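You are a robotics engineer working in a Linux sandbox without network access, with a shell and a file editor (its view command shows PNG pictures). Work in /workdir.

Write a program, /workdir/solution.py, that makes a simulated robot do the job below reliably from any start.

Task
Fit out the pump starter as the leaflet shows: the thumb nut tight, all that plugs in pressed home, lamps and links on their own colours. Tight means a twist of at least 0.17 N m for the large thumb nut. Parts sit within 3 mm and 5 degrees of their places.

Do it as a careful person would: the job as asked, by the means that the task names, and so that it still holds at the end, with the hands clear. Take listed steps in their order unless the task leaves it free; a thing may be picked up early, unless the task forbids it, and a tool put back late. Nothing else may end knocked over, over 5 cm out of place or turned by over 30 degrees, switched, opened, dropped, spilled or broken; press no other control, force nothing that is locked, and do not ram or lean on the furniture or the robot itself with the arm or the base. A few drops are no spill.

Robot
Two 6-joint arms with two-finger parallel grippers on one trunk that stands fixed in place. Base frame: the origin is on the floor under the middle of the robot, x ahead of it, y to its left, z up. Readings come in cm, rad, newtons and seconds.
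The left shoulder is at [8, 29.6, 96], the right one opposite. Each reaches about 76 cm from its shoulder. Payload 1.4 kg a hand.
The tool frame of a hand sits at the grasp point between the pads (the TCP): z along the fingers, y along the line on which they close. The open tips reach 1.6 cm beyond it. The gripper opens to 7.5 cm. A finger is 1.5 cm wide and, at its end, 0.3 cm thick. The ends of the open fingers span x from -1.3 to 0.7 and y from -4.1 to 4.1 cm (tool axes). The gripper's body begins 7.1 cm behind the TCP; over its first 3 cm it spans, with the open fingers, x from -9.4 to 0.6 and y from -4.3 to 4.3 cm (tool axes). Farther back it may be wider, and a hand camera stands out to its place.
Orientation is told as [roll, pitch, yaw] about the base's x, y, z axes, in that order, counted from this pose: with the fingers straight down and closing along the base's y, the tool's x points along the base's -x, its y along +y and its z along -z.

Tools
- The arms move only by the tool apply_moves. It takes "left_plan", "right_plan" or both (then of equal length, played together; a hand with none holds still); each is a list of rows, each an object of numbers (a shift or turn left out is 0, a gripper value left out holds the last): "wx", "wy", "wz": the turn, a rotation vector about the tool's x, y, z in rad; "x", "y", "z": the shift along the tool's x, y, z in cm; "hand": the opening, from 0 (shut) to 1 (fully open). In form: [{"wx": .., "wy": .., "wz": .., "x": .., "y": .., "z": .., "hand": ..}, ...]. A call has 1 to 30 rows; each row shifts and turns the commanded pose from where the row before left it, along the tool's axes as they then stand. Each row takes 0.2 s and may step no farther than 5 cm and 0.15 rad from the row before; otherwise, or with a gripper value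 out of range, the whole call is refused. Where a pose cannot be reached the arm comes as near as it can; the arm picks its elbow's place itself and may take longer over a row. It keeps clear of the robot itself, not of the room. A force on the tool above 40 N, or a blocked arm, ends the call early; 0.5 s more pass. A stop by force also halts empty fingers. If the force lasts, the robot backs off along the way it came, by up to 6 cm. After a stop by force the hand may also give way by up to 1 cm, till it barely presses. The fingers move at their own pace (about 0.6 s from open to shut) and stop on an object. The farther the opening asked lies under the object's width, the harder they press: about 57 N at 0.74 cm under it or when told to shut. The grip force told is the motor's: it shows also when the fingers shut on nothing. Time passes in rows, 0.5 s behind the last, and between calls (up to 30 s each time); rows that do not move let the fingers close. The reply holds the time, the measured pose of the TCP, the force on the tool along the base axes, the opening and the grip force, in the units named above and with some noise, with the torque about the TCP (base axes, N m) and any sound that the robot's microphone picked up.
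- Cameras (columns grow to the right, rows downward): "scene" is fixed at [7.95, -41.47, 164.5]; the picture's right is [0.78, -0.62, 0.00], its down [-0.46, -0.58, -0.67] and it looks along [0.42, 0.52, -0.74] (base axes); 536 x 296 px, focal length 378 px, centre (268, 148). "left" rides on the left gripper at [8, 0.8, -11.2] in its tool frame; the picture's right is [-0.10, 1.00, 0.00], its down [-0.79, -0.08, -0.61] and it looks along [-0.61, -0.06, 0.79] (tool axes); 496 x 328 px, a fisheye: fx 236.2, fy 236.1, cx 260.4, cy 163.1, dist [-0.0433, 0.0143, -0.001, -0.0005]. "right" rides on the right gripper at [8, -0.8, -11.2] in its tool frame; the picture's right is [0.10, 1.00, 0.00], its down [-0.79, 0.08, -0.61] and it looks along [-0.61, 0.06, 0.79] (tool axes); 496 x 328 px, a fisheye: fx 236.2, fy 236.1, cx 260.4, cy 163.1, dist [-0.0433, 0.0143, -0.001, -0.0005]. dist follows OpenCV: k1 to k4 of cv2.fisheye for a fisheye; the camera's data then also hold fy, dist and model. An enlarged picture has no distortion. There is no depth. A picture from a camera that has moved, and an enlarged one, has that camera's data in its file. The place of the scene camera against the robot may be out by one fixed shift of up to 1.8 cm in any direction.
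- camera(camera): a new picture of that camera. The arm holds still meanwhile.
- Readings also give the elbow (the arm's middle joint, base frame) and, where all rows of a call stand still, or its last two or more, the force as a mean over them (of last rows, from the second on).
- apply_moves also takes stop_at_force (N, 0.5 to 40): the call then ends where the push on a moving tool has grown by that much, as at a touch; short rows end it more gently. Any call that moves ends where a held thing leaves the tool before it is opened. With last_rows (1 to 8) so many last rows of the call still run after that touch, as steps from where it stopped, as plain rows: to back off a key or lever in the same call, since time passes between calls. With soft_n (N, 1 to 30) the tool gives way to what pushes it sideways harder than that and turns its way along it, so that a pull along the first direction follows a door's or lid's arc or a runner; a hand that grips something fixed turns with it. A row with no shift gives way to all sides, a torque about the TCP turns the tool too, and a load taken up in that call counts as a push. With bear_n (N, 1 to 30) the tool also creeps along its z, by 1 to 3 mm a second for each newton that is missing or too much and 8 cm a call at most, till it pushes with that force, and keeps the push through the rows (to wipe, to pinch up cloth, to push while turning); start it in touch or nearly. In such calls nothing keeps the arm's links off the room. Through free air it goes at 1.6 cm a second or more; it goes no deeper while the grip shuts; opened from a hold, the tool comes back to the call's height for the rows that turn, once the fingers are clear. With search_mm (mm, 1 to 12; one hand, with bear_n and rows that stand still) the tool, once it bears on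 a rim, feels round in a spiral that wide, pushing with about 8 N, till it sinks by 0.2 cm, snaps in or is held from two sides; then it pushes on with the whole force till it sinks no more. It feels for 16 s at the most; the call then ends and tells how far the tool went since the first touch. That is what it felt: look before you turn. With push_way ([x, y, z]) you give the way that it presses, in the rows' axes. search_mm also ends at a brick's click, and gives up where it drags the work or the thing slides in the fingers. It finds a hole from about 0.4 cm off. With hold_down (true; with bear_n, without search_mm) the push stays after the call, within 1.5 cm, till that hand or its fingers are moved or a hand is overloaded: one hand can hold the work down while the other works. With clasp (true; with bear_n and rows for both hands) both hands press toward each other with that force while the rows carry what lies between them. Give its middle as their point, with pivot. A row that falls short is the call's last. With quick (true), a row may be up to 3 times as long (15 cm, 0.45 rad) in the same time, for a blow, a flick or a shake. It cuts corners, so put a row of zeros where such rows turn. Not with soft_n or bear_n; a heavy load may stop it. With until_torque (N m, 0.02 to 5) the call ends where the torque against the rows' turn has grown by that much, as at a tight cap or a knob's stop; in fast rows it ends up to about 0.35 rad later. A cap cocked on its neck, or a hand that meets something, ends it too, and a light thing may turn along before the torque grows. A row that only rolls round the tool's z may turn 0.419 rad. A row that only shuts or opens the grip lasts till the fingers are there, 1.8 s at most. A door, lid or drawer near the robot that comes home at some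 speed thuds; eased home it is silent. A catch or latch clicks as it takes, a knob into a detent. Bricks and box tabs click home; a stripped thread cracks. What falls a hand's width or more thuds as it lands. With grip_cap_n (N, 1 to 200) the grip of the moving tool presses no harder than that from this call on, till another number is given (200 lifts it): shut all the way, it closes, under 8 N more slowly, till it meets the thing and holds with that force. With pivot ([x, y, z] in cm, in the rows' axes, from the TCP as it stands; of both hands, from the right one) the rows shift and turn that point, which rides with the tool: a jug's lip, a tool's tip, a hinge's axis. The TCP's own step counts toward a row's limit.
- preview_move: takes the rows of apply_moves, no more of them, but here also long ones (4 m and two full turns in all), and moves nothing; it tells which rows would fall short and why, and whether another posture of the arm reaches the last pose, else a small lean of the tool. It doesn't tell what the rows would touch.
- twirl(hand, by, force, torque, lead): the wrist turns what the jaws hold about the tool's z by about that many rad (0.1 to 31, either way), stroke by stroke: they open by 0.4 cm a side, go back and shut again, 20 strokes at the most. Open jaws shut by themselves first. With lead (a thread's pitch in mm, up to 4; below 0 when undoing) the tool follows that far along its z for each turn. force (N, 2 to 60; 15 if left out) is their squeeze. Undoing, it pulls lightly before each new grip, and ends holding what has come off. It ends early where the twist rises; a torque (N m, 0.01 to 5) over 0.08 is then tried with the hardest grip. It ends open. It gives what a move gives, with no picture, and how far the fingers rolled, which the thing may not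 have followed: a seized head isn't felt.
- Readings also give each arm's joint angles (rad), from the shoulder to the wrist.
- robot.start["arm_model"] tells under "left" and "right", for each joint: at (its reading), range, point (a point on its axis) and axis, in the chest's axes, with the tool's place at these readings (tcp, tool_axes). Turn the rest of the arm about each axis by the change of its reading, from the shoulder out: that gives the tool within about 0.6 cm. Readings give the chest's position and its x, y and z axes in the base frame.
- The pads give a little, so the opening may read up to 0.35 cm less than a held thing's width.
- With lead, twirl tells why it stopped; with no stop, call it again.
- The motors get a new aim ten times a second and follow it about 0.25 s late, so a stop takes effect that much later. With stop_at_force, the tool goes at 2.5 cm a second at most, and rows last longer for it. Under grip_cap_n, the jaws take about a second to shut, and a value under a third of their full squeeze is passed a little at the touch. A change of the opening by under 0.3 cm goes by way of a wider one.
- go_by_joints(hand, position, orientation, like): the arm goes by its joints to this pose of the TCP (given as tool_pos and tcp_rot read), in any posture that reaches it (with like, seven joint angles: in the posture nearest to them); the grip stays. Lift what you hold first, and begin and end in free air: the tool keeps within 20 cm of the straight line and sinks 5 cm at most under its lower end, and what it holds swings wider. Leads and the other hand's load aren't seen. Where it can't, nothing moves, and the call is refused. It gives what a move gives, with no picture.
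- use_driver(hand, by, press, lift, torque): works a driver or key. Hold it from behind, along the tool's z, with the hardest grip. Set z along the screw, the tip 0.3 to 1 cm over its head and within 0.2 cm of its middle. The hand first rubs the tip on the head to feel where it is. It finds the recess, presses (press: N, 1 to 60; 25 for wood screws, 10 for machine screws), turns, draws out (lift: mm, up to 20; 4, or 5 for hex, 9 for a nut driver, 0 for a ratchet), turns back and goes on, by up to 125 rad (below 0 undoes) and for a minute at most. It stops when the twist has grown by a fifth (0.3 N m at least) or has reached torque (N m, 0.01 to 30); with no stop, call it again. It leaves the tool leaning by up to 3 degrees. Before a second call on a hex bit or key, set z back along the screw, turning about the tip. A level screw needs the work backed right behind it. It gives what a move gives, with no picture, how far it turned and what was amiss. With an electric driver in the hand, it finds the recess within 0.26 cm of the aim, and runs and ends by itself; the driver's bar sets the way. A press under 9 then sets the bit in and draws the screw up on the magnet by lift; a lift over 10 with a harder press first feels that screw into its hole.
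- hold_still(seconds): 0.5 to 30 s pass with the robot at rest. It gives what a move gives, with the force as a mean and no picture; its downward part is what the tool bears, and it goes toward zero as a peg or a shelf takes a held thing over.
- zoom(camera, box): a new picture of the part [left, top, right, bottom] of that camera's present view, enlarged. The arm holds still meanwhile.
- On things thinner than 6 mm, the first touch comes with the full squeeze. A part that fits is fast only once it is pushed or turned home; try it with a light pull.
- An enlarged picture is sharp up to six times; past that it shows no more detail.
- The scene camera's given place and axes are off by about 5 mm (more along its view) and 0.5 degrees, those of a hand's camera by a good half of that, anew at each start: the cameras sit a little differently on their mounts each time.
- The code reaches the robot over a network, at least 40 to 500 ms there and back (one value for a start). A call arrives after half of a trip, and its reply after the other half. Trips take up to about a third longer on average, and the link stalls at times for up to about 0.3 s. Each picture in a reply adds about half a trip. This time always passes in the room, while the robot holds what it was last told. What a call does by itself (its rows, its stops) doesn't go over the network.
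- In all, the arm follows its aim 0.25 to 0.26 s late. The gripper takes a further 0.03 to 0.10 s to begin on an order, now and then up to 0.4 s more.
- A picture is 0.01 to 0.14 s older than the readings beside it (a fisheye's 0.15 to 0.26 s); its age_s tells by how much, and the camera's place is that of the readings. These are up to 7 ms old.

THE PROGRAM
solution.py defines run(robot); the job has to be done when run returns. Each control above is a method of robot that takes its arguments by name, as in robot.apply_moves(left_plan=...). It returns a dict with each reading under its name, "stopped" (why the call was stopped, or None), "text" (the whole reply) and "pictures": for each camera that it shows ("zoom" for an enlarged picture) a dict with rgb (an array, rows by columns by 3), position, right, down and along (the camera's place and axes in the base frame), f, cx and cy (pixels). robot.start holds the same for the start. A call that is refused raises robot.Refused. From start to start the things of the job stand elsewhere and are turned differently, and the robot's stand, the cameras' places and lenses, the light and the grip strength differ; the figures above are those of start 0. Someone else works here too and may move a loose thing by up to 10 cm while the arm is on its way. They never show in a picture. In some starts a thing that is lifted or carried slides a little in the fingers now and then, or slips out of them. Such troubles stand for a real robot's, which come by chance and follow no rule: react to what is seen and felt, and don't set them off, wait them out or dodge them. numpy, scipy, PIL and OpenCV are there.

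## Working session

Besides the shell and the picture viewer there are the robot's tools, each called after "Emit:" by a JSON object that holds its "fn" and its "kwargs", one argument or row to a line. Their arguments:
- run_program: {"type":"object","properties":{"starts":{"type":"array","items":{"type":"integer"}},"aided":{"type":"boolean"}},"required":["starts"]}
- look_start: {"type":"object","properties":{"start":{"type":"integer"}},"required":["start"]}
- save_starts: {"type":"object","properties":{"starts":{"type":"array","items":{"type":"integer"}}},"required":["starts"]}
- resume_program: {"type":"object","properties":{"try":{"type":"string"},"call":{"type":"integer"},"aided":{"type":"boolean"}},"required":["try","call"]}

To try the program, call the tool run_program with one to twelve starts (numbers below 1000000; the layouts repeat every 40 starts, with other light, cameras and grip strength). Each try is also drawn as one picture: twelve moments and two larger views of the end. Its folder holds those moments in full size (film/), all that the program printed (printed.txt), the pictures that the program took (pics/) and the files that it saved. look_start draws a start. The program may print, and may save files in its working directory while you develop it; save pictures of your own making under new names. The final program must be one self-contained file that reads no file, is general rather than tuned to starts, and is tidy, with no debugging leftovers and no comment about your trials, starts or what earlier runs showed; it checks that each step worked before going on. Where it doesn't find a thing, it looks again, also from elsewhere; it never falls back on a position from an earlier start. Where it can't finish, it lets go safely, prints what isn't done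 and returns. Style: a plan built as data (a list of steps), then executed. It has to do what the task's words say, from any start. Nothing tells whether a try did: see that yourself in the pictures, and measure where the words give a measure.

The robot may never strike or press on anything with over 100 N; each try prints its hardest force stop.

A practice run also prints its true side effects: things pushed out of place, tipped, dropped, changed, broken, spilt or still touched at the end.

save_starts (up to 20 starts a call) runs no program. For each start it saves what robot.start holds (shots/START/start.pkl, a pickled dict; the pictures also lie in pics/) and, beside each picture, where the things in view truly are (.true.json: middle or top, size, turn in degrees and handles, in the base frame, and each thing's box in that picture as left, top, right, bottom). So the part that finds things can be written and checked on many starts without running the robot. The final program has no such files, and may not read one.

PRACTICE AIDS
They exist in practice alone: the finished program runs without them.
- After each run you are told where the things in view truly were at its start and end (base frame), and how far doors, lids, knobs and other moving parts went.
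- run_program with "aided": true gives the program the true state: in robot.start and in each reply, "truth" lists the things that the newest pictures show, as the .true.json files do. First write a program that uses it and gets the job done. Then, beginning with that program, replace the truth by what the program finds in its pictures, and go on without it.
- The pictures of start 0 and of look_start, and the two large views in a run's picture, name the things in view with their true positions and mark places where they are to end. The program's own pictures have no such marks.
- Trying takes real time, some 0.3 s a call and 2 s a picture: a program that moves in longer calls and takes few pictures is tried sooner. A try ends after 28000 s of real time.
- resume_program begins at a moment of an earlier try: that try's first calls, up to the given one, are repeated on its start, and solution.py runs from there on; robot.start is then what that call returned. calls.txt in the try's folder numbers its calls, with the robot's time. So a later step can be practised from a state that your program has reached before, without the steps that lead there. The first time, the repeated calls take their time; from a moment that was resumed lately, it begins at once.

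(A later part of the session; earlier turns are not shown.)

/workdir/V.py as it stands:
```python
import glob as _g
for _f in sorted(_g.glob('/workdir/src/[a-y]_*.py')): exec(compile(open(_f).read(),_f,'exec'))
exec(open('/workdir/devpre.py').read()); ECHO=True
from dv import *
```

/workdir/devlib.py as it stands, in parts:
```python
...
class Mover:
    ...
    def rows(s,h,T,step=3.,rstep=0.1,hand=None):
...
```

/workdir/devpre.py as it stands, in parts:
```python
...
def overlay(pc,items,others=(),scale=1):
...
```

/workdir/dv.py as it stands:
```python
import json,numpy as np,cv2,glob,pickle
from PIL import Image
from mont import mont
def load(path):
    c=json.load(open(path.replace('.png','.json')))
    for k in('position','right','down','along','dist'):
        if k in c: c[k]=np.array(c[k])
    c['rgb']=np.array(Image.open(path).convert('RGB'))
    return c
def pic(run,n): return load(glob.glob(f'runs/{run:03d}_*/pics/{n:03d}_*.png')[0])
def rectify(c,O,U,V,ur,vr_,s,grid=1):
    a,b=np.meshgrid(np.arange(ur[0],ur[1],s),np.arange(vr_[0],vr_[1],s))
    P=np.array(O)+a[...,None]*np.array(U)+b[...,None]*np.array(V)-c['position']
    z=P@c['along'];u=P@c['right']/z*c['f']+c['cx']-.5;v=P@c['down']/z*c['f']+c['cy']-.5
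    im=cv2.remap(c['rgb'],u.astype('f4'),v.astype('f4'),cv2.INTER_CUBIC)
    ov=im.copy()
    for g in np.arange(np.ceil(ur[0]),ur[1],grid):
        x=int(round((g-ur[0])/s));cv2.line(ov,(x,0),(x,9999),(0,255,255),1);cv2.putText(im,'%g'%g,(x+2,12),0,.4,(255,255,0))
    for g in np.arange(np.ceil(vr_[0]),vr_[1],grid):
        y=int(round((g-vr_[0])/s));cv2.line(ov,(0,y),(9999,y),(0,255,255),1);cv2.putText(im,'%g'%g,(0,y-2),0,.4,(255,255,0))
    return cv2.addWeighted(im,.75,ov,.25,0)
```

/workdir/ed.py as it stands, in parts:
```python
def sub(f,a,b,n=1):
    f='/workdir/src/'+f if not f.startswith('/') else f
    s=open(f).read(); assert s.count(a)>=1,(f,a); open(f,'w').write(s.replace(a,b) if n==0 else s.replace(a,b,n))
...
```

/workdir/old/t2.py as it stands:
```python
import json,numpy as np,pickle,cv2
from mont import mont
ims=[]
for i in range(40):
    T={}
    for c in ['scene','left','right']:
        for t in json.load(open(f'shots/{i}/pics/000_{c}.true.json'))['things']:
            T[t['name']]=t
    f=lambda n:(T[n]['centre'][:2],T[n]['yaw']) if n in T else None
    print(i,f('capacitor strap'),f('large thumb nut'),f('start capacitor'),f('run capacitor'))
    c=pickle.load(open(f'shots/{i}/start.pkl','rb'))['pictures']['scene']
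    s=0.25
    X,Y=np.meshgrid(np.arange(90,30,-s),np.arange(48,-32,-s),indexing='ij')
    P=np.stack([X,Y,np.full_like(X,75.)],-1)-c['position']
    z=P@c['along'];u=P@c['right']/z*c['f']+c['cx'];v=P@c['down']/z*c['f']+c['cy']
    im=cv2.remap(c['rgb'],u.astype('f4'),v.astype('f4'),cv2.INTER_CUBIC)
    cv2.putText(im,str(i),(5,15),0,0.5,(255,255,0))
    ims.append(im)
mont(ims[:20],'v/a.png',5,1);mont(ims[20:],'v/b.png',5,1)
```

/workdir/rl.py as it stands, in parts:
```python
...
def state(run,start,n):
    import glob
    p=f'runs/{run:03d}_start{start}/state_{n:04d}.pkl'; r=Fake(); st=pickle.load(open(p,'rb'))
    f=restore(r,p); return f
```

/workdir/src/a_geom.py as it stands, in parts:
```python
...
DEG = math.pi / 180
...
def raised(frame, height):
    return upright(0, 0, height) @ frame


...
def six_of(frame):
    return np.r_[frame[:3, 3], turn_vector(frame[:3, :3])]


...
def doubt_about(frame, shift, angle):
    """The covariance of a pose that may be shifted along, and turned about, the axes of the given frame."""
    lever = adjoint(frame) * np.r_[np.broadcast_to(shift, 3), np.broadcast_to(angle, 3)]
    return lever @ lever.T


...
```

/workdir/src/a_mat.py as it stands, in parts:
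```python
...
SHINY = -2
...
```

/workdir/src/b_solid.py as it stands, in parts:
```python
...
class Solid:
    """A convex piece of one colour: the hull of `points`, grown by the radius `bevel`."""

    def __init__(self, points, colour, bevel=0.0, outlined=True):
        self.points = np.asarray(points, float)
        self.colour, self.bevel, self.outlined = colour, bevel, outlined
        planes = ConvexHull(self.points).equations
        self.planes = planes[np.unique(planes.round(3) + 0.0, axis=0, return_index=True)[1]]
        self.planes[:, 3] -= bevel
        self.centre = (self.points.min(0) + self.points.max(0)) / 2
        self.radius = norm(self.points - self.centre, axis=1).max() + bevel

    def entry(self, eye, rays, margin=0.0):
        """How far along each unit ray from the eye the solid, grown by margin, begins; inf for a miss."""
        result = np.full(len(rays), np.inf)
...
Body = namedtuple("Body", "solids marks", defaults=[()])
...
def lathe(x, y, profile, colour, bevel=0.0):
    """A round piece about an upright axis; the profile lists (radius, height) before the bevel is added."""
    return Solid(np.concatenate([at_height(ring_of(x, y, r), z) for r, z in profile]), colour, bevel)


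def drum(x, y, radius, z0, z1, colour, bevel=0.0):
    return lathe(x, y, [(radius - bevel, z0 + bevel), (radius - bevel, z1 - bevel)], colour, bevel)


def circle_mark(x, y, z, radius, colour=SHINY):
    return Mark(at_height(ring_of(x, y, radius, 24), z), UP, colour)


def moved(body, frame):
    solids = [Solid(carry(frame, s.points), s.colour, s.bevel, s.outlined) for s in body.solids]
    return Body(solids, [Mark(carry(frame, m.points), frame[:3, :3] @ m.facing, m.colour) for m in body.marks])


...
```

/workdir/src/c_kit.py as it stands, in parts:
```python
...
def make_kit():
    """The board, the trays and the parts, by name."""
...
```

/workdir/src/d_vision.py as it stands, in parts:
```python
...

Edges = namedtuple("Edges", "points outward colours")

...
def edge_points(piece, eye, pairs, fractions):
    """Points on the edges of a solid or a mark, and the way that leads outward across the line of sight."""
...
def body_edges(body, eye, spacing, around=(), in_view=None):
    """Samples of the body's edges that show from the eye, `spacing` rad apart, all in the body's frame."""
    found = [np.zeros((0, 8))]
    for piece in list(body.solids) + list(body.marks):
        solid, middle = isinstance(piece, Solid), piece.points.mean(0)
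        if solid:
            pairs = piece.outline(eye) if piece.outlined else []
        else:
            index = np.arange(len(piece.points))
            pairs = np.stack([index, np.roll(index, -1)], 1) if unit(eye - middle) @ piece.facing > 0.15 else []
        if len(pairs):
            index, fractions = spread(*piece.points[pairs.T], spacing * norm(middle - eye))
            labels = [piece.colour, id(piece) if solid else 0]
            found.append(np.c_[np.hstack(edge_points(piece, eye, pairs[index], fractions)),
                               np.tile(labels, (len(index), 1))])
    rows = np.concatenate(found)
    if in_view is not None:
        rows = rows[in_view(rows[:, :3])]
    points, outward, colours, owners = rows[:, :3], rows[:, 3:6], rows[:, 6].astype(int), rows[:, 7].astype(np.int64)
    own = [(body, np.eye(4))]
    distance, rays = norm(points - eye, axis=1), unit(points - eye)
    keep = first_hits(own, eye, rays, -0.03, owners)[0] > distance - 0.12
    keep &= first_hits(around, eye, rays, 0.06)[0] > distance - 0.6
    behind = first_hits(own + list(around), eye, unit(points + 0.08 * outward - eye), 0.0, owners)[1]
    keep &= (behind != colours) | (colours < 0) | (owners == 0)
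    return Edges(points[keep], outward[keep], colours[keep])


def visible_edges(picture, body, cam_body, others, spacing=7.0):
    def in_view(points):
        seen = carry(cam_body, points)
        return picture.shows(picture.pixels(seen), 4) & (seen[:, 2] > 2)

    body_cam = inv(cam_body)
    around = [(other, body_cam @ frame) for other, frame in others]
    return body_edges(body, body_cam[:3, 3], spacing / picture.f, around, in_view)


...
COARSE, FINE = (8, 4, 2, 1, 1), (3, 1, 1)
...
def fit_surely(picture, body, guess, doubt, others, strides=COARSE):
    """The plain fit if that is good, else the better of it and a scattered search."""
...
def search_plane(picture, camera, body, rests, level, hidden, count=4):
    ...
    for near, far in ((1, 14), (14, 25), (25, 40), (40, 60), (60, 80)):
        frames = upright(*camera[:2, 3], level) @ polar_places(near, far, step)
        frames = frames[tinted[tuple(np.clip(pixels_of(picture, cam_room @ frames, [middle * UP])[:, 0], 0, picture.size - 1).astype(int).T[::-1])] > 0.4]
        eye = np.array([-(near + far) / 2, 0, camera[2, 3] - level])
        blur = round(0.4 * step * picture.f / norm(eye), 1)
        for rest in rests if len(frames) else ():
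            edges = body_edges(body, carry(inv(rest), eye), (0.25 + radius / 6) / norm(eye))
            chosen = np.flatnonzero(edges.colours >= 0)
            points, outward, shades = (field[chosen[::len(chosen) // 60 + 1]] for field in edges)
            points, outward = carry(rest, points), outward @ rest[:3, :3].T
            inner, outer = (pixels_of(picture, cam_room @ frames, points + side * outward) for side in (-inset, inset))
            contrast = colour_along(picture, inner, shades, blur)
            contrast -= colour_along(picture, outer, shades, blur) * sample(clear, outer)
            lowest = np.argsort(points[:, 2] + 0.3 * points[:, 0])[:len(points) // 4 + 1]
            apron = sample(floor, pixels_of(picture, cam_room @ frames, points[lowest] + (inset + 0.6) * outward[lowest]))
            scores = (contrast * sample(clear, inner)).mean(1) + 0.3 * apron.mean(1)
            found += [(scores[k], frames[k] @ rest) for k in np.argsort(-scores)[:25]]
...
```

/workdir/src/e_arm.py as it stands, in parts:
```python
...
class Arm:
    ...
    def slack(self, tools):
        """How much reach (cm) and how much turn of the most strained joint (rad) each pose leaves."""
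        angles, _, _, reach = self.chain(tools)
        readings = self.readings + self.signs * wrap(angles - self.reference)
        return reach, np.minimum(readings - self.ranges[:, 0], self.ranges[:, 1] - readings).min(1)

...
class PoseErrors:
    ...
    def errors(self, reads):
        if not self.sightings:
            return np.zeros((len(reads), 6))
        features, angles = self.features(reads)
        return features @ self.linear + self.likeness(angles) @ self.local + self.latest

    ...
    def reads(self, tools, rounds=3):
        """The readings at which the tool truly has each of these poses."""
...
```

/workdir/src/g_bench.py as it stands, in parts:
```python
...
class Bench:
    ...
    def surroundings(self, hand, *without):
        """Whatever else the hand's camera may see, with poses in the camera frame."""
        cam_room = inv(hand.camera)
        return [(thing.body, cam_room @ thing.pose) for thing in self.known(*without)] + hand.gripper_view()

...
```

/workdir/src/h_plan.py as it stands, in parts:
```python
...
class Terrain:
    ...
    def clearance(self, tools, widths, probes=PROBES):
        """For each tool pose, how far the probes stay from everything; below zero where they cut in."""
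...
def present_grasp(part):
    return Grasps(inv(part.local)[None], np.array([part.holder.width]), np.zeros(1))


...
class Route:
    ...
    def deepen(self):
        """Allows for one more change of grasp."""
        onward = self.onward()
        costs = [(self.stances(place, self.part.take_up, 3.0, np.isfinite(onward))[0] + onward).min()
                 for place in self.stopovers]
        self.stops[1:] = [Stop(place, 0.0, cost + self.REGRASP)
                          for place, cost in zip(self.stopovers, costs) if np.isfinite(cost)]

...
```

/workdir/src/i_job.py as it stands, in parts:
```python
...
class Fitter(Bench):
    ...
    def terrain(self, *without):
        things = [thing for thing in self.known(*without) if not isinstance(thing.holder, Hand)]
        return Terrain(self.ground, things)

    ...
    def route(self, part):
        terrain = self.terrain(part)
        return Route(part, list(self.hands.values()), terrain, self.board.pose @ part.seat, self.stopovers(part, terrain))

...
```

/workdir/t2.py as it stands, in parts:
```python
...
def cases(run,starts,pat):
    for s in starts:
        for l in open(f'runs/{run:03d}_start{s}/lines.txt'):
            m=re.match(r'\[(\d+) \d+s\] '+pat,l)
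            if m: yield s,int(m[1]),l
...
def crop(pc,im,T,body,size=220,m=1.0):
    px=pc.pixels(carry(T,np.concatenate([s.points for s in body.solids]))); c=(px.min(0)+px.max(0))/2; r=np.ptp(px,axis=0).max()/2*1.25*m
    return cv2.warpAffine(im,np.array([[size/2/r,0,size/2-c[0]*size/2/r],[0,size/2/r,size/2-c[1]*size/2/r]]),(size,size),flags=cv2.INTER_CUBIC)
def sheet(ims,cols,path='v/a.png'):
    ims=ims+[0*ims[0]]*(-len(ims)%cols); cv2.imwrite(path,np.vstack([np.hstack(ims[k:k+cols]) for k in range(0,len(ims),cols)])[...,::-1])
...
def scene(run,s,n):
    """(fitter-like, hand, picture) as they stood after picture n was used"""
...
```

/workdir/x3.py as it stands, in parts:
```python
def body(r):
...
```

```bash
cd /workdir && cat src/a_geom.py src/f_hand.py; cat x0.py devpre.py t2.py L
```

```text
"""Fits out the pump starter as its leaflet shows.

The hand cameras measure every part against solid models of the kit.  Lengths are in cm, angles in rad,
poses are 4 x 4 matrices, and `a_b` names the pose of b in the frame of a.
"""
import itertools
import math
from collections import namedtuple

import cv2
import numpy as np
from numpy.linalg import inv, norm
from scipy.spatial import ConvexHull
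from scipy.spatial.transform import Rotation


class Trouble(Exception):
    """A step did not come out as it should."""


# ---------------------------------------------------------------- poses

DEG = math.pi / 180
AHEAD, LEFT, UP = np.eye(3)
FINGERS_DOWN = np.diag([-1.0, 1.0, -1.0])


def turn(vector):
    return Rotation.from_rotvec(vector).as_matrix()


def turn_vector(rotation):
    return Rotation.from_matrix(rotation).as_rotvec()


def pose(rotation=np.eye(3), place=(0, 0, 0)):
    result = np.eye(4)
    result[:3, :3] = rotation
    result[:3, 3] = place
    return result


def upright(x, y, z=0.0, yaw=0.0):
    return pose(turn([0, 0, yaw]), (x, y, z))


def yaws(count):
    return [upright(0, 0, 0, 2 * math.pi * k / count) for k in range(count)]


def raised(frame, height):
    return upright(0, 0, height) @ frame


def wrap(angle):
    return (angle + math.pi) % (2 * math.pi) - math.pi


def carry(frame, points):
    return np.asarray(points, float) @ frame[:3, :3].T + frame[:3, 3]


def unit(vectors):
    return vectors / (norm(vectors, axis=-1, keepdims=True) + 1e-12)


def dot(first, second):
    return (first * second).sum(-1)


def nudge(six):
    """The pose made of a shift and a rotation vector."""
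    return pose(turn(six[3:]), six[:3])


def six_of(frame):
    return np.r_[frame[:3, 3], turn_vector(frame[:3, :3])]


def difference(first, second):
    """The shift and the rotation vector that lead from the first pose to the second, in the outer frame."""
    return np.r_[second[:3, 3] - first[:3, 3], turn_vector(second[:3, :3] @ first[:3, :3].T)]


def offset_by(frames, sixes):
    """Undoes `difference`, for one pose or for a stack of them."""
    result = np.array(frames)
    result[..., :3, :3] = turn(sixes[..., 3:]) @ frames[..., :3, :3]
    result[..., :3, 3] += sixes[..., :3]
    return result


def between(first, second, step, angle):
    """Poses that lead evenly from the first (left out) to the second."""
    change = difference(first, second)
    count = math.ceil(max(norm(change[:3]) / step, norm(change[3:]) / angle, 1e-6))
    return [offset_by(first, change * k / count) for k in range(1, count + 1)]


def adjoint(frame):
    """Carries a small nudge given in a frame over to the frame around it."""
    rotation = frame[:3, :3]
    return np.block([[rotation, np.cross(np.eye(3), frame[:3, 3]) @ rotation], [np.zeros((3, 3)), rotation]])


def doubt_about(frame, shift, angle):
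    """The covariance of a pose that may be shifted along, and turned about, the axes of the given frame."""
    lever = adjoint(frame) * np.r_[np.broadcast_to(shift, 3), np.broadcast_to(angle, 3)]
    return lever @ lever.T


def tool_rotation(yaw, pitch):
    """Fingers down, leaned outward by pitch, heading along yaw."""
    return turn([0, 0, yaw]) @ turn([0, -pitch, 0]) @ FINGERS_DOWN


def square_axes(columns):
    left, _, right = np.linalg.svd(np.transpose(columns))
    return left @ right


# ---------------------------------------------------------------- one hand: moves and pictures

FULL_OPENING = 7.5
STEADY_REACH = 3.0
ROW_KEYS = ("x", "y", "z", "wx", "wy", "wz")


def row_of(six):
    return dict(zip(ROW_KEYS, map(float, six)))


class Hand:
    """Moves one tool by true poses, and takes pictures with its camera."""

    def __init__(self, robot, side):
        self.robot, self.side = robot, side
        self.arm = Arm(robot.start, side)
        self.errors = PoseErrors(self.arm)
        self.lens = robot.start["pictures"][side]
        self.note(robot.start)
        self.mount = self.told_mount = inv(self.read) @ camera_pose(self.lens)
        self.aim, self.gain = self.read, np.ones(3)
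        self.parked = self.still = False

    def note(self, reply):
        self.reply = reply
        self.read, self.width = read_pose(reply, self.side), reply[self.side + "_width"]

    @property
    def pose(self):
        return self.errors.true(self.read)

    @property
    def camera(self):
        return self.pose @ self.mount

    @property  # DEV
    def force(self):  # DEV
        return np.array(self.reply.get(self.side + "_mean force", self.reply[self.side + "_force"]))  # DEV

    def reading_for(self, target):
        return self.errors.reads(target[None])[0]

    def play(self, rows, **options):
        """Plays rows, 30 to a call; returns why it was stopped, if it was."""
        self.parked = self.still = False
        if self.arm.slack(self.read[None])[0][0] < STEADY_REACH:
            rows = rows + [{}] * 3
        for first in range(0, len(rows), 30):
            self.note(self.robot.apply_moves(**{self.side + "_plan": rows[first:first + 30]}, **options))
            if self.reply["stopped"]:
                self.aim = self.read
                return self.reply["stopped"]
            for row in rows[first:first + 30]:
                self.aim = self.aim @ nudge([row.get(key, 0.0) for key in ROW_KEYS])
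        return None

    def aim_at(self, aims, **options):
        aims = [step for pair in zip([self.aim, *aims], aims) for step in between(*pair, 4.0, 0.14)]
        return self.play([row_of(six_of(inv(pair[0]) @ pair[1])) for pair in zip([self.aim, *aims], aims)], **options)

    def shift(self, six, step=1.0, **options):
        """Moves the aim by a shift and a rotation vector, both along the room's axes."""
        return self.aim_at(between(self.aim, offset_by(self.aim, six), step, 0.12), **options)

    def move(self, target, step=1.0, **options):
        return self.shift(difference(self.read, self.reading_for(target)), step, **options)

    def follow(self, route):
        """Passes through the poses, resting a moment at each so as not to cut the corners."""
        tools = [tool for pair in zip([self.pose, *route], route) for tool in between(*pair, 2.5, 0.12) + [pair[1]]]
        lead = difference(self.read, self.aim)
        return self.aim_at(offset_by(self.errors.reads(np.array(tools)), np.linspace(lead, 0 * lead, len(tools))))

    def settle(self, target, sideways=0.05, height=0.12, angle=0.6 * DEG, tries=12):
        """Creeps up on the target against the joints' friction; tells whether it got within the bounds."""
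        goal, start, asked = self.reading_for(target), self.read, np.zeros(6)
        for _ in range(tries):
            error = difference(self.read, goal)
            if norm(error[:2]) < sideways and abs(error[2]) < height and norm(error[3:]) < angle:
                return True
            if norm((asked - difference(start, self.read))[:3]) > 2.0:
                break
            step = error * (0.5 + 0.4 * min(1.0, norm(error[:3])))
            asked += step
            if self.shift(step):
                break
        return False

    def shoulder_way(self):
        """Where the tool goes for each cm that the shoulder alone lowers it."""
        way = self.arm.jacobians(self.read[None])[0][0, :3, 1]
        return way / -way[2]

    def swing(self, rise, step):
        """Rises or sinks by the shoulder alone, the other joints staying stuck, till it is there or is held up."""
        start, way = self.read[:3, 3], self.shoulder_way()
        for _ in range(8):
            gone = self.read[:3, 3] - start
            if gone[2] / rise >= 1 or rise < 0 and (gone + gone[2] * way)[:2] @ unit(start - self.arm.base)[:2] > 0.12:
                break
            self.aim_at([self.arm.bent(self.aim, np.array([0, -math.copysign(step, rise), 0, 0, 0, 0]))])

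    def bear(self, base, point, force, torque=(0, 0, 0)):
        """Aims so far beyond `base`, an aim that exerts nothing, that the tool pushes with this force."""
        aim = self.arm.bent(base, self.arm.give(self.read, point, force, torque))
        return self.aim_at(between(self.aim, aim, 1.2, 0.05))

    def wring(self, tools, lead, force):
        """Leads the tool through these poses, bearing down; returns the torque about the vertical at the end."""
        bases = offset_by(self.errors.reads(np.array(tools)), np.tile(lead, (len(tools), 1)))
        self.aim_at([self.arm.bent(base, self.arm.give(base, base[:3, 3], -force * UP)) for base in bases])
        return self.reply[self.side + "_torque"][2]

    def rest(self):
        """Waits till the arm has stopped swinging."""
        for _ in range(0 if self.still else 5):
            before = self.read
            self.note(self.robot.hold_still(seconds=0.5))
            self.still = norm(difference(before, self.read)[:3]) < 0.08
            if self.still:
                break

    def open_to(self, width, squeeze=200):
        self.play([{"hand": float(np.clip(width / FULL_OPENING, 0, 1))}], grip_cap_n=squeeze)

    def look(self, point, half):
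        """An enlarged picture about a point of the camera frame, `half` pixels of the lens to each side."""
        lens, sideways = self.lens, max(norm(point[:2]), 1e-6)
        angle = math.atan2(sideways, point[2])
        bent = angle * (1 + sum(k * angle ** (2 * n + 2) for n, k in enumerate(lens["dist"])))
        middle = np.array([lens["cx"], lens["cy"]]) + lens["f"] * bent * np.asarray(point[:2]) / sideways
        middle = np.clip(middle, half, np.array(lens["rgb"].shape[1::-1]) - half)
        box = [int(value) for value in np.r_[middle - half, middle + half]]
        self.rest()
        return Picture(self.robot.zoom(camera=self.side, box=box)["pictures"]["zoom"], self.gain)

    def look_at(self, place, radius):
        """A picture that takes in a ball of this radius about a place in the room."""
        point = carry(inv(self.camera), place)
        return self.look(point, np.clip(self.lens["f"] * math.atan2(radius, norm(point)), 45, 160))

    def gripper_view(self):
        """The gripper's bodies with their poses in the camera frame."""
        return [(fingers_at(self.width), inv(self.mount)), (PALM, inv(self.mount))]

    def find_mount(self):
        """Measures from the fingertips how the camera really sits on the gripper."""
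        doubt = doubt_about(self.mount, 0.3, 0.3 * DEG)
        for width, half in ((FULL_OPENING, 85), (3.0, 48)):
            self.open_to(width)
            picture = self.look(carry(inv(self.mount), (0, 0, 0.3)), half)
            fit = fit_pose(picture, fingers_at(self.width), inv(self.mount), doubt, strides=(8, 6, 4, 2, 1, 1))
            LOG("mount", self.side, round(fit.quality, 2), fit.count, six_of(inv(self.told_mount) @ inv(fit.pose)))  # DEV
            if fit.quality > 0.45:
                self.mount, doubt = inv(fit.pose), 4 * fit.doubt + doubt_about(np.eye(4), 0.02, 0.03 * DEG)
        self.open_to(FULL_OPENING)


run=dev_run(run)
import pickle, time, traceback
np.set_printoptions(suppress=True,precision=3,linewidth=200)
class Log:
    me=None
    def __init__(s,robot):
        Log.me=s; s.r=robot; s.start=robot.start; s.Refused=robot.Refused; s.log=[('start',{},s.slim(robot.start))]; s.t0=time.time(); s.shown=0; s.pics=0
    def slim(s,r):
        d={k:v for k,v in r.items() if k not in('pictures',)}
        d['pictures']={c:{k:v for k,v in p.items() if k!='rgb'} for c,p in r.get('pictures',{}).items()}
        return d
    def __getattr__(s,n):
        def f(**k):
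            if s.log[-1][0]=='zoom': SNAPS[len(s.log)-1]=snap(Fitter.me)
            r=getattr(s.r,n)(**k); s.log.append((n,k,s.slim(r)))
            if r.get('stopped'): LOG('STOPPED',r['stopped'])
            extra=[l for l in r['text'].split('\n') if n!='zoom' and not l.startswith(('clock','left_','right_','chest','left joints','right joints','stops so far'))]
            if extra: LOG('SAID',extra)
            return r
        return f
    def save(s): pickle.dump(s.log,open('log.pkl','wb')); pickle.dump(COLOURS,open('colours.pkl','wb')); pickle.dump(SNAPS,open('snaps.pkl','wb'))
LINES=[]
def LOG(*a):
    m=Log.me
    line=(f'[{len(m.log)-1+BASE} {time.time()-m.t0:.0f}s] ' if m else '')+' '.join(str(round(float(x),3)) if isinstance(x,(float,np.floating)) else str(x) for x in a)
    LINES.append(line)
    if ECHO: print(line)
ECHO=False
def overlay(pc,items,others=(),scale=1):
    im=cv2.resize(pc.rgb,None,fx=scale,fy=scale,interpolation=cv2.INTER_CUBIC)
    for body,T in items:
        e=visible_edges(pc,body,T,others,6.)
        if not len(e.points): continue
        _,px,n=project_edges(pc,e,T); d,w=find_edges(pc,px,n,e.colours,1)
        for p,dd,ww in zip(px,d,w):
            cv2.circle(im,tuple(np.round(((p+.5)*scale-.5)*8).astype(int)),6,(0,255,0) if abs(dd)<1.8 and ww>.12 else (255,0,255),-1,cv2.LINE_AA,3)
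    return im
SHOWING=True; COLOURS=[]
def SHOW(pictures,body,fit,others,name):
    m=Log.me
    if m and SHOWING:
        m.shown+=1
        if fit.quality>.68:
            pc=pictures[0]; u=np.stack(np.meshgrid(np.arange(2,pc.size[0],4),np.arange(2,pc.size[1],4)),-1); sh=u.shape[:2]; u=u.reshape(-1,2)
            rays=unit(np.c_[(u-pc.centre)/pc.f,np.ones(len(u))]); dep,lab=first_hits([(body,fit.pose)],np.zeros(3),rays)
            lab[first_hits(others,np.zeros(3),rays,.4)[0]<dep-.5]=-1
            L=lab.reshape(sh).astype(np.float32); k=np.ones((3,3)); ok=((cv2.erode(L,k)==L)&(cv2.dilate(L,k)==L)).ravel()&(lab>=0)
            idx=pc.index[u[:,1],u[:,0]]
            for c in np.unique(lab[ok]): COLOURS.append((name,int(c),np.random.permutation(idx[ok&(lab==c)])[:150].astype(np.int32)))
        cv2.imwrite(f'fit_{len(m.log)-1+BASE:04d}_{name.replace(" ","_")}.jpg',overlay(pictures[0],[(body,fit.pose)],others)[...,::-1],[1,88])
BASE=0
def CHECK(f,tag):
    m=Log.me
    if not m: return
    n=len(m.log)-1+BASE
    def hn(h): return None if h is None else h.side if isinstance(h,Hand) else h.name
    st={'start':getattr(f,'start0',m.start),'things':{k:(hn(t.holder),t.local,getattr(t,'doubt',None),getattr(t,'home',False)) for k,t in f.things.items()},'votes':f.table_votes.astype(np.float16),
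        'hands':{s:{k:v for k,v in h.__dict__.items() if k not in('robot','arm','errors','lens','reply')}|{'sightings':h.errors.sightings,'reply':m.slim(h.reply)} for s,h in f.hands.items()}}
    pickle.dump(st,open(f'state_{n:04d}.pkl','wb')); LOG('CHECK',tag,n)
    open('lines.txt','w').write('\n'.join(LINES)+'\n')
    if tag in('done','trouble'): m.save()
def restore(r,path):
    global BASE
    st=pickle.load(open(path,'rb')); BASE=int(path[-8:-4]); r.start=st['start']; f=Fitter(r); f.start0=st['start']
    for k,(h,l,*more) in st['things'].items():
        f.things[k].doubt,f.things[k].home=more or (doubt_about(np.eye(4),.1,DEG),h=='board')
        if h=='board' and f.things[k].home: l=f.things[k].seat
        f.things[k].holder=None if h is None else f.hands.get(h) or f.things[h]; f.things[k].local=l
    f.table_votes=st['votes'].astype(np.float32); f.ground=f.level+f.strange_heights()
    for s,d in st['hands'].items():
        h=f.hands[s]; si=d.pop('sightings'); h.__dict__.update(d)
        if si:
            h.errors.sightings=si[:-1]; rd,e,db=si[-1]; true=offset_by(rd,e); lv=inv(adjoint(pose(true[:3,:3])))
            h.errors.learn(rd.copy(),true,lv@(db-PoseErrors.NOISE)@lv.T)
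    return f
def dev_run(body):
    def run(robot):
        r=Log(robot)
        try: body(r)
        except Exception: LOG(traceback.format_exc()); print(traceback.format_exc().strip().split("\n")[-1][-100:])
        finally:
            r.save(); open('lines.txt','w').write('\n'.join(LINES)+'\n')
    return run
SNAPS={}
def snap(f):
    def hn(h): return None if h is None else h.side if isinstance(h,Hand) else h.name
    return {'things':{k:(hn(t.holder),t.local,getattr(t,'doubt',None),getattr(t,'home',False)) for k,t in f.things.items()},
            'hands':{s:dict(pose=h.pose,mount=h.mount,width=h.width,gain=h.gain,side=s) for s,h in f.hands.items()}}
_init=Fitter.__init__
def _hook(s,r): Fitter.me=s; _init(s,r)
Fitter.__init__=_hook
from rl import *
import re
def cases(run,starts,pat):
    for s in starts:
        for l in open(f'runs/{run:03d}_start{s}/lines.txt'):
            m=re.match(r'\[(\d+) \d+s\] '+pat,l)
            if m: yield s,int(m[1]),l
def pic_at(run,s,n,h):
    z,log=zooms(run,s); d=dict(log[n][2]['pictures']['zoom']); d['rgb']=np.ascontiguousarray(cv2.imread(z[n])[...,::-1]); return Picture(d,h.gain)
def crop(pc,im,T,body,size=220,m=1.0):
    px=pc.pixels(carry(T,np.concatenate([s.points for s in body.solids]))); c=(px.min(0)+px.max(0))/2; r=np.ptp(px,axis=0).max()/2*1.25*m
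    return cv2.warpAffine(im,np.array([[size/2/r,0,size/2-c[0]*size/2/r],[0,size/2/r,size/2-c[1]*size/2/r]]),(size,size),flags=cv2.INTER_CUBIC)
def sheet(ims,cols,path='v/a.png'):
    ims=ims+[0*ims[0]]*(-len(ims)%cols); cv2.imwrite(path,np.vstack([np.hstack(ims[k:k+cols]) for k in range(0,len(ims),cols)])[...,::-1])
if __name__=='__main__':
  ims=[]
  for name in ('start','run'):
    for s,n,l in cases(20,(40,41,42,43,45,46,48),f'confirm {name} cap'):
        f=state(20,s,n); h=f.hands['left']; p=f.things[name+' capacitor']; pc=pic_at(20,s,n,h); T=inv(h.camera)@p.pose
        ims.append(crop(pc,overlay(pc,[(p.body,T)],f.surroundings(h,p)) if s in(45,43) else pc.rgb,T,p.body,300)); print(s,l.strip()[:90])
  sheet(ims,4)

class HS:
    def __init__(s,d): s.__dict__.update(d); s.camera=s.pose@s.mount
    gripper_view=Hand.gripper_view
_cache={}
def scene(run,s,n):
    """(fitter-like, hand, picture) as they stood after picture n was used"""
    if (run,s) not in _cache: _cache[run,s]=(pickle.load(open(f'runs/{run:03d}_start{s}/snaps.pkl','rb')),*zooms(run,s))
    S,z,log=_cache[run,s]; k=n
    while k not in S: k+=1
    st=S[k]; f=Fitter.__new__(Fitter); f.things=make_kit(); f.board=f.things['board']; f.hands={k:HS(d) for k,d in st['hands'].items()}
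    for k,(h,l,db,home) in st['things'].items():
        t=f.things[k]; t.holder=None if h is None else f.hands.get(h) or f.things[h]; t.local=l; t.doubt=db; t.home=home
    h=f.hands[log[n][1]['camera']]; d=dict(log[n][2]['pictures']['zoom']); d['rgb']=np.ascontiguousarray(cv2.imread(z[n])[...,::-1])
    return f,h,Picture(d,h.gain)
#!/bin/bash
# L run start [grep pattern]
grep -vE "^ |^Trace|^$|SAID ..stops so far: [0-9]+..$" runs/$(printf %03d $1)_start$2/lines.txt | grep -E "${3:-.}" | sed -E 's/ +/ /g; s/\[ /[/g; s/ \]/]/g; s/ [0-9]+s\]/]/; s/([^0-9])0\./\1\./g; s/np.float64//g' | cut -c1-${W:-190}
```

```bash
cd /workdir && ./L 20 40 'taking|placing|TROUBLE|grip strap|closed|settled' | tail -22; ls runs/020_start40/state_* | tail -8; cat rl.py | head -40; cat t_plan5.py
```

```text
[152] TROUBLE strap it does not stay in one place
[154] taking strap 11.26 right 17 [64.825 -19.532 76.943 -1.304 1.95 .608]
[158] taking strap 11.504 right 17 [65.085 -18.719 76.756 2.101 2.02 .446]
[162] taking strap 11.431 right 17 [64.917 -18.634 76.756 2.098 2.023 .446]
[181] settled [-.259 -.07 -.067 -.004 .011 .001]
[182] closed 2.16 2.273 56.8 [.202 -.021 -.007 .002 -.01 -.001]
[188] grip strap [.89] 241 [-.366 -.278 .037 -.023 .003 -.004]
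[188] placing 0 inf 17
[188] placing 0 inf 37
[188] placing 0 inf 38
[188] placing 0 inf 38
[188] TROUBLE strap there is no place for it as it sits in the fingers
[189] placing 0 inf 1
[189] placing 0 inf 17
[189] placing 0 inf 37
[189] placing 0 inf 38
[189] TROUBLE strap there is no place for it as it sits in the fingers
[190] placing 0 inf 1
[190] placing 0 inf 17
[190] placing 0 inf 37
[190] placing 0 inf 38
[190] TROUBLE strap there is no place for it as it sits in the fingers
runs/020_start40/state_0051.pkl
runs/020_start40/state_0087.pkl
runs/020_start40/state_0107.pkl
runs/020_start40/state_0133.pkl
runs/020_start40/state_0152.pkl
runs/020_start40/state_0188.pkl
runs/020_start40/state_0189.pkl
runs/020_start40/state_0190.pkl
from V import *
def zooms(run,start):
    """call number -> picture data"""
    d=f'runs/{run:03d}_start{start}'; log=pickle.load(open(d+'/log.pkl','rb'))
    calls=[k for k,l in enumerate(log) if l[0]=='zoom']; files=sorted(glob.glob(d+'/pics/*_zoom.png'),key=lambda f:int(f.split('/')[-1].split('_')[0]))
    return dict(zip(calls,files)),log
class Fake: pass
def state(run,start,n):
    import glob
    p=f'runs/{run:03d}_start{start}/state_{n:04d}.pkl'; r=Fake(); st=pickle.load(open(p,'rb'))
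    f=restore(r,p); return f
from t_plan import *
import V; V.ECHO=False
def fitter_of(i):
    b=bench_of(i); b.__class__=Fitter; v=b.table_votes
    v[100:500,150:600]=0; v[145:500,150:512]=1; v[337:500,280:430]=0
    b.ground=74+b.strange_heights(); return b
if __name__=='__main__':
  order=[s.part for s in PLAN]
  if len(sys.argv)>3: order=[order[int(k)] for k in sys.argv[3].split(',')]
  for i in range(int(sys.argv[1]),40,int(sys.argv[2])):
    b=fitter_of(i); out=[]; t=time.time()
    for n in order:
        p=b.things[n]; r=b.route(p); m=r.taking()
        out.append(f'{m.cost:4.1f}{m.hand.side[0]}{"+" if len(r.stops)>1 else " "}'); p.holder,p.local,p.home=b.board,p.seat,True
    print(f'{i:2d}',''.join(out),f'{time.time()-t:.0f}s',flush=True)
```

```bash
cd /workdir && cat V.py | head -20; cat t_plan.py | head -30; cat > t3.py <<'E'
from rl import *
import V; V.ECHO=False
f=state(20,40,188); p=f.things['strap']; h=p.holder
print(h.side, six_of(p.local), h.width)
r=f.route(p); r.deepen()
g=present_grasp(p)
for st in r.stops[1:]:
    tool=(st.place@g.tools)
    reach,spare=h.arm.slack(h.errors.reads(tool,2)); reach2,spare2=h.arm.slack(h.errors.reads(raised(tool,1.5),2))
    print(st.place[:3,3].round(1), st.place[:3,2].round(1), round(st.onward,1), 'tilt',round(math.degrees(math.acos(-tool[0,2,2]))), 'reach',reach.round(2),reach2.round(2),'spare',spare.round(2),'gap',r.terrain.clearance(tool,g.widths+1).round(2))
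E
OMP_NUM_THREADS=1 python t3.py
```

```text
import glob as _g
for _f in sorted(_g.glob('/workdir/src/[a-y]_*.py')): exec(compile(open(_f).read(),_f,'exec'))
exec(open('/workdir/devpre.py').read()); ECHO=True
from dv import *
from V import *
import time,sys,json
src=open('models.py').read(); exec(src[src.index('def truth_of'):src.index('def run_views')])
class Fake: pass
def bench_of(i):
    r=Fake();r.start=pickle.load(open(f'shots/{i}/start.pkl','rb'));b=Bench(r);T=truth_of(i)
    b.board.local=upright(60.47,8.01,74)
    for n,k in zip(('fuse block','lamp block','strap rest','start capacitor','run capacitor','thumb nut'),['fuseblock','lampblock','rest','start','run','nut']): b.things[n].local=T.get(k,upright(60,-12,74))
    return b
def desc(T):
    z=T[:3,2];return f'({T[0,3]:.0f},{T[1,3]:.0f}) tilt {np.degrees(np.arccos(-z[2])):.0f} az {np.degrees(np.arctan2(z[1],z[0])):.0f} yax {np.degrees(np.arctan2(-T[0,1],T[1,1])):.0f}'
if __name__=='__main__':
  print(len(PROBES))
  for i in map(int,sys.argv[1:]):
    b=bench_of(i);ground=np.full(GRID_SHAPE,74,np.float32);print('START',i)
    for p in [t for t in b.things.values() if isinstance(t,Part)]:
        t=time.time();g=grasps_of(p);ter=Terrain(ground,b.known(p));seat=b.board.local@p.seat;out=[]
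        for h in b.hands.values():
            c1,t1=best_stances(h,ter,p,p.pose,g,4);c2,t2=best_stances(h,ter,p,seat,g,p.travel+2);c=c1+c2+g.costs;k=c.argmin()
            out.append(f'{h.side[0]} {c1.min():.1f} {c2.min():.1f} '+(f'=> {c[k]:.1f} w{g.widths[k]:.1f} {desc(t1[k])} > {desc(t2[k])}' if np.isfinite(c[k]) else '--'))
        print(f'{p.name[:12]:12s}',len(g.costs),f'{time.time()-t:.1f}s',' | '.join(out))
        p.holder,p.local=b.board,p.seat
right [-0.308 -0.103  1.403 -2.07  -2.098 -0.415] 2.16
[45.   8.7 78.2] [ 0. -1.  0.] 6.4 tilt 95 reach [13.] [13.93] spare [-2.94] gap [-8.4]
[45.   8.1 78.2] [0. 1. 0.] 6.3 tilt 95 reach [-27.24] [-26.79] spare [-1.11] gap [-10.39]
[45.3  8.6 78.2] [-0.7 -0.7  0. ] 6.8 tilt 95 reach [14.3] [15.26] spare [-2.89] gap [-6.39]
[64.8  1.9 76.2] [0. 0. 1.] 9.8 tilt 19 reach [-2.74] [-2.87] spare [0.09] gap [-0.58]
[59.5 14.2 76.2] [0. 0. 1.] 6.3 tilt 19 reach [-4.92] [-5.04] spare [-0.12] gap [0.3]
[57.3 13.1 76.2] [0. 0. 1.] 6.6 tilt 19 reach [-7.12] [-7.24] spare [0.21] gap [0.3]
[58.8  0.9 76.2] [0. 0. 1.] 6.3 tilt 19 reach [3.01] [2.87] spare [0.06] gap [0.61]
[58.8  4.8 76.2] [0. 0. 1.] 6.2 tilt 19 reach [1.04] [0.91] spare [-0.] gap [0.61]
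[57.   3.5 76.2] [0. 0. 1.] 7.7 tilt 19 reach [-4.9] [-5.03] spare [0.21] gap [-0.51]
[59.1  9.2 76.2] [0. 0. 1.] 6.2 tilt 19 reach [-1.64] [-1.77] spare [-0.19] gap [0.3]
[57.   8.1 76.2] [0. 0. 1.] 6.3 tilt 19 reach [-4.3] [-4.43] spare [0.21] gap [0.1]
[57.   5.5 76.2] [0. 0. 1.] 6.7 tilt 19 reach [-1.9] [-2.04] spare [-1.12] gap [0.42]
[55.1  6.8 76.2] [0. 0. 1.] 6.1 tilt 19 reach [2.99] [2.84] spare [-0.07] gap [0.61]
[57.3 10.5 76.2] [0. 0. 1.] 6.6 tilt 19 reach [-6.9] [-7.03] spare [-1.34] gap [0.51]
[55.2 12.  76.2] [0. 0. 1.] 6.3 tilt 19 reach [-0.23] [-0.37] spare [-0.14] gap [0.61]
[57.3 15.7 76.2] [0. 0. 1.] 6.6 tilt 19 reach [-10.76] [-10.88] spare [-1.4] gap [0.51]
```

```bash
cd /workdir && cat ed.py && cat > t4.py <<'E'
from t2 import *
import V; V.ECHO=False
def lidded(radius,z0,z1,colour,bevel):
    return [drum(0,0,radius,z0,z1-0.2,colour,bevel), lathe(0,0,[(radius-bevel,z1-bevel),(0.01,z1-0.4-bevel)],SHINY,bevel)]
k=make_kit()
B={'start capacitor':[k['start capacitor'].body, Body(lidded(2.0,0,6.6,BLACK,.14)+[k['start capacitor'].body.solids[1]])],
   'run capacitor':[k['run capacitor'].body, Body(lidded(1.75,0,6.6,WHITE,.14)+[k['run capacitor'].body.solids[1]])],
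   'thumb nut':[k['thumb nut'].body, Body(lidded(1.19,.37,1.4,BRASS,.08)+[k['thumb nut'].body.solids[1]],k['thumb nut'].body.marks)]}
import sys
name=sys.argv[1]; ims=[]; Q=[]
for s,n,l in cases(20,(40,41,42,43,45,46,48),f'(track \\w+|grip|confirm) {name}'):
    try: f,h,pc=scene(20,s,n)
    except Exception as e: continue
    p=f.things[name]
    if p.pose is None: continue
    o=f.surroundings(h,p); g=inv(h.camera)@p.pose; out=[]
    for b in B[name]:
        fit=fit_surely(pc,b,g,doubt_about(np.eye(4),.15,1*DEG),o,FINE); out.append((fit.quality,fit.count))
    Q.append([out[0][0],out[1][0]])
    if min(out[0][0],out[1][0])<.62 and len(ims)<24 and len(Q)%int(sys.argv[2])==0:
        im=crop(pc,overlay(pc,[(b,fit.pose)],o),fit.pose,b,200); cv2.putText(im,f'{s}:{n} {out[0][0]:.2f} {out[1][0]:.2f}',(2,12),0,.42,(255,0,0),1); ims.append(im)
Q=np.array(Q); print(len(Q),np.percentile(Q,[5,15,50,85],axis=0).round(2).T)
if ims: sheet(ims,6)
E
OMP_NUM_THREADS=1 python t4.py 'start capacitor' 2
```

```text
def sub(f,a,b,n=1):
    f='/workdir/src/'+f if not f.startswith('/') else f
    s=open(f).read(); assert s.count(a)>=1,(f,a); open(f,'w').write(s.replace(a,b) if n==0 else s.replace(a,b,n))
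def cut(f,a,b,new):
    """replace from the start of a up to (not including) b"""
    f='/workdir/src/'+f
    s=open(f).read(); i=s.index(a); j=s.index(b,i+1) if b else len(s); open(f,'w').write(s[:i]+new+s[j:])
89 [[0.37 0.57 0.78 0.87]
 [0.6  0.64 0.76 0.84]]
```

View /workdir/v/a.png

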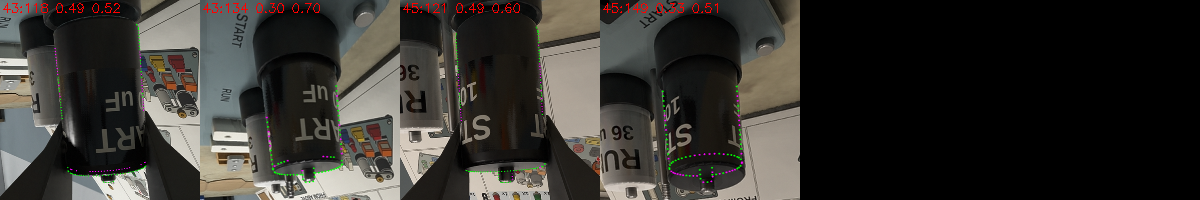

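```bash
cd /workdir && OMP_NUM_THREADS=1 python t4.py 'run capacitor' 1 && cp v/a.png v/b.png; OMP_NUM_THREADS=1 python t4.py 'thumb nut' 1
```

```text
65 [[0.6  0.64 0.78 0.92]
 [0.62 0.64 0.75 0.91]]
65 [[0.48 0.6  0.75 0.96]
 [0.57 0.63 0.75 0.86]]
```

View /workdir/v/a.png

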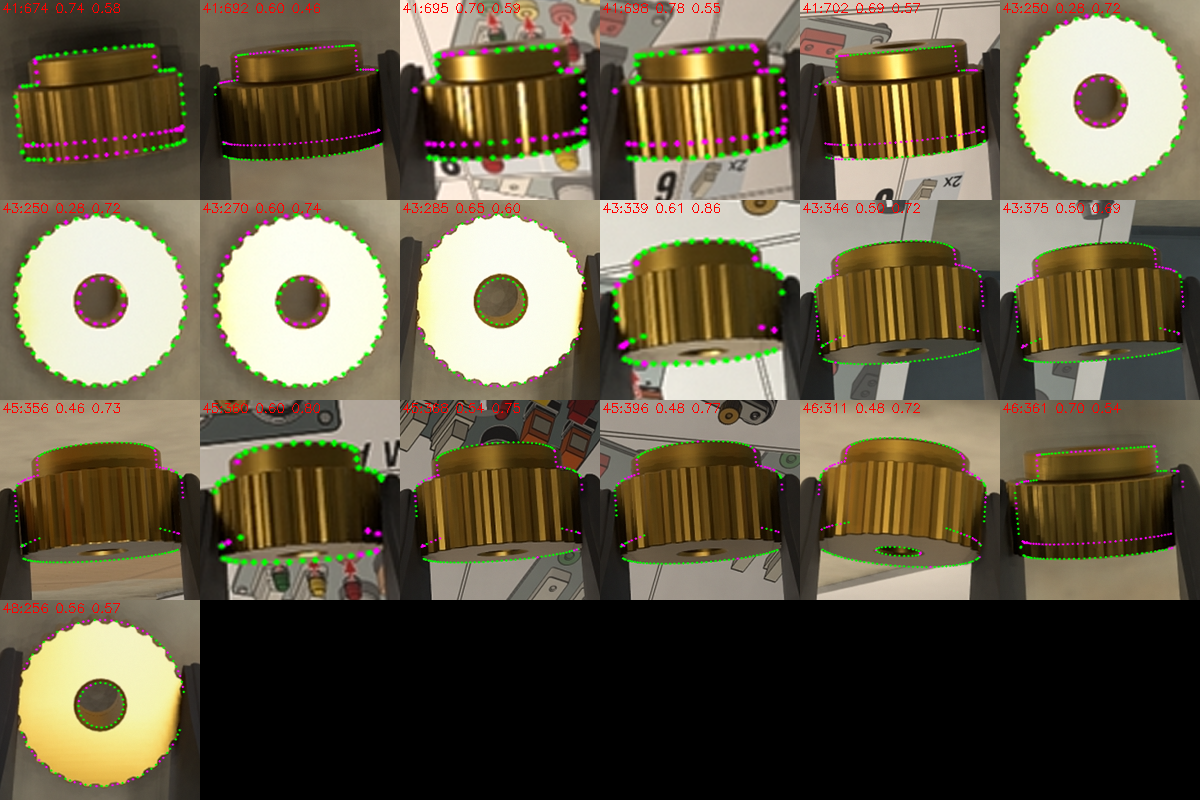

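```bash
cd /workdir && cp -r src src_020 && cat > e1.py <<'E'
from ed import *
sub('b_solid.py','''    """A convex piece of one colour: the hull of `points`, grown by the radius `bevel`."""

    def __init__(self, points, colour, bevel=0.0, outlined=True):
        self.points = np.asarray(points, float)
        self.colour, self.bevel, self.outlined = colour, bevel, outlined
''','''    """A convex piece of one colour: the hull of `points`, grown by `bevel`; `glossy` points lie on a mirroring face."""

    def __init__(self, points, colour, bevel=0.0, outlined=True, glossy=False):
        self.points = np.asarray(points, float)
        self.colour, self.bevel, self.outlined = colour, bevel, outlined
        self.glossy = np.broadcast_to(glossy, len(self.points))
''')
sub('b_solid.py','''def circle_mark(''','''def with_glossy_top(solid):
    heights = solid.points[:, 2]
    return Solid(solid.points, solid.colour, solid.bevel, glossy=heights == heights.max())


def circle_mark(''')
sub('b_solid.py','s.bevel, s.outlined) for','s.bevel, s.outlined, s.glossy) for')
sub('d_vision.py','Edges = namedtuple("Edges", "points outward colours")','Edges = namedtuple("Edges", "points outward colours glossy")')
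sub('d_vision.py','found = [np.zeros((0, 8))]','found = [np.zeros((0, 9))]')
sub('d_vision.py','''            labels = [piece.colour, id(piece) if solid else 0]
            found.append(np.c_[np.hstack(edge_points(piece, eye, pairs[index], fractions)),
                               np.tile(labels, (len(index), 1))])
''','''            labels = np.tile([piece.colour, id(piece) if solid else 0], (len(index), 1))
            glossy = piece.glossy[pairs[index]].all(1) if solid else np.zeros(len(index))
            found.append(np.c_[np.hstack(edge_points(piece, eye, pairs[index], fractions)), labels, glossy])
''')
sub('d_vision.py','return Edges(points[keep], outward[keep], colours[keep])','return Edges(points[keep], outward[keep], colours[keep], rows[keep, 8] > 0)')
sub('d_vision.py','''    return body_edges(body, body_cam[:3, 3], spacing / picture.f, around, in_view)
''','''    edges = body_edges(body, body_cam[:3, 3], spacing / picture.f, around, in_view)
    return edges._replace(colours=np.where(edges.glossy, SHINY, edges.colours))
''')
sub('d_vision.py','points, outward, shades = (field','points, outward, shades, _ = (field')
E
python e1.py && cat > t4.py <<'E'
from t2 import *
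import V,sys; V.ECHO=False
k=make_kit(); G=with_glossy_top
def nut(R=1.19,r=.85,h=.32,rim=0,z=.37,g=True):
    d=drum(0,0,R,z,1.4,BRASS,.08); return Body([G(d) if g else d,drum(0,0,r,0,z+.05,BRASS,.02)],[circle_mark(0,0,1.4,h)]+[circle_mark(0,0,1.39,rim)]*(rim>0))
def cap(R,c,rim=0,g=True):
    d=drum(0,0,R,0,6.6,c,.14); return Body([G(d) if g else d,drum(0,0,.34,6.4,7.3,SHINY,.1)],[circle_mark(0,0,6.58,rim)]*(rim>0))
B={'start capacitor':dict(old=cap(2,BLACK,g=0),g=cap(2,BLACK),rim=cap(2,BLACK,1.93),r198=cap(1.98,BLACK),r202=cap(2.02,BLACK)),
   'run capacitor':dict(old=cap(1.75,WHITE,g=0),g=cap(1.75,WHITE),rim=cap(1.75,WHITE,1.68)),
   'thumb nut':dict(old=nut(g=0),g=nut(),h36=nut(h=.36),rim=nut(h=.36,rim=1.15),r82=nut(h=.36,r=.82),r88=nut(h=.36,r=.88),R117=nut(h=.36,R=1.17),R121=nut(h=.36,R=1.21),z41=nut(h=.36,z=.41))}
for name in sys.argv[1:]:
  Q=[]
  for s,n,l in cases(20,(40,41,42,43,45,46,48),f'(track \\w+|grip|confirm) {name}'):
    try: f,h,pc=scene(20,s,n)
    except Exception as e: continue
    p=f.things[name]
    if p.pose is None: continue
    o=f.surroundings(h,p); g=inv(h.camera)@p.pose
    Q.append([fit_surely(pc,b,g,doubt_about(np.eye(4),.15,1*DEG),o,FINE).quality for b in B[name].values()])
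  Q=np.array(Q); print(name,len(Q))
  for kk,q in zip(B[name],Q.T): print('  ',kk,np.percentile(q,[0,5,15,50,85]).round(2),q.mean().round(3))
E
(OMP_NUM_THREADS=1 python t4.py 'thumb nut' > o1.txt &  OMP_NUM_THREADS=1 python t4.py 'start capacitor' 'run capacitor' > o2.txt; wait); cat o1.txt o2.txt
```

```text
thumb nut 65
   old [0.28 0.48 0.6  0.75 0.96] 0.751
   g [0.54 0.57 0.68 0.8  0.96] 0.815
   h36 [0.53 0.66 0.72 0.81 0.95] 0.825
   rim [0.6  0.66 0.72 0.83 0.95] 0.832
   r82 [0.53 0.65 0.7  0.79 0.89] 0.797
   r88 [0.53 0.66 0.73 0.86 0.95] 0.844
   R117 [0.62 0.65 0.73 0.82 0.94] 0.828
   R121 [0.5  0.57 0.64 0.8  0.93] 0.791
   z41 [0.63 0.66 0.71 0.85 0.95] 0.836
start capacitor 89
   old [0.3  0.37 0.57 0.78 0.87] 0.728
   g [0.4  0.55 0.61 0.79 0.87] 0.752
   rim [0.48 0.56 0.63 0.79 0.88] 0.766
   r198 [0.38 0.56 0.62 0.8  0.87] 0.76
   r202 [0.33 0.53 0.58 0.74 0.86] 0.729
run capacitor 65
   old [0.52 0.6  0.64 0.78 0.92] 0.784
   g [0.59 0.69 0.73 0.84 0.92] 0.834
   rim [0.59 0.7  0.74 0.84 0.9 ] 0.828
```

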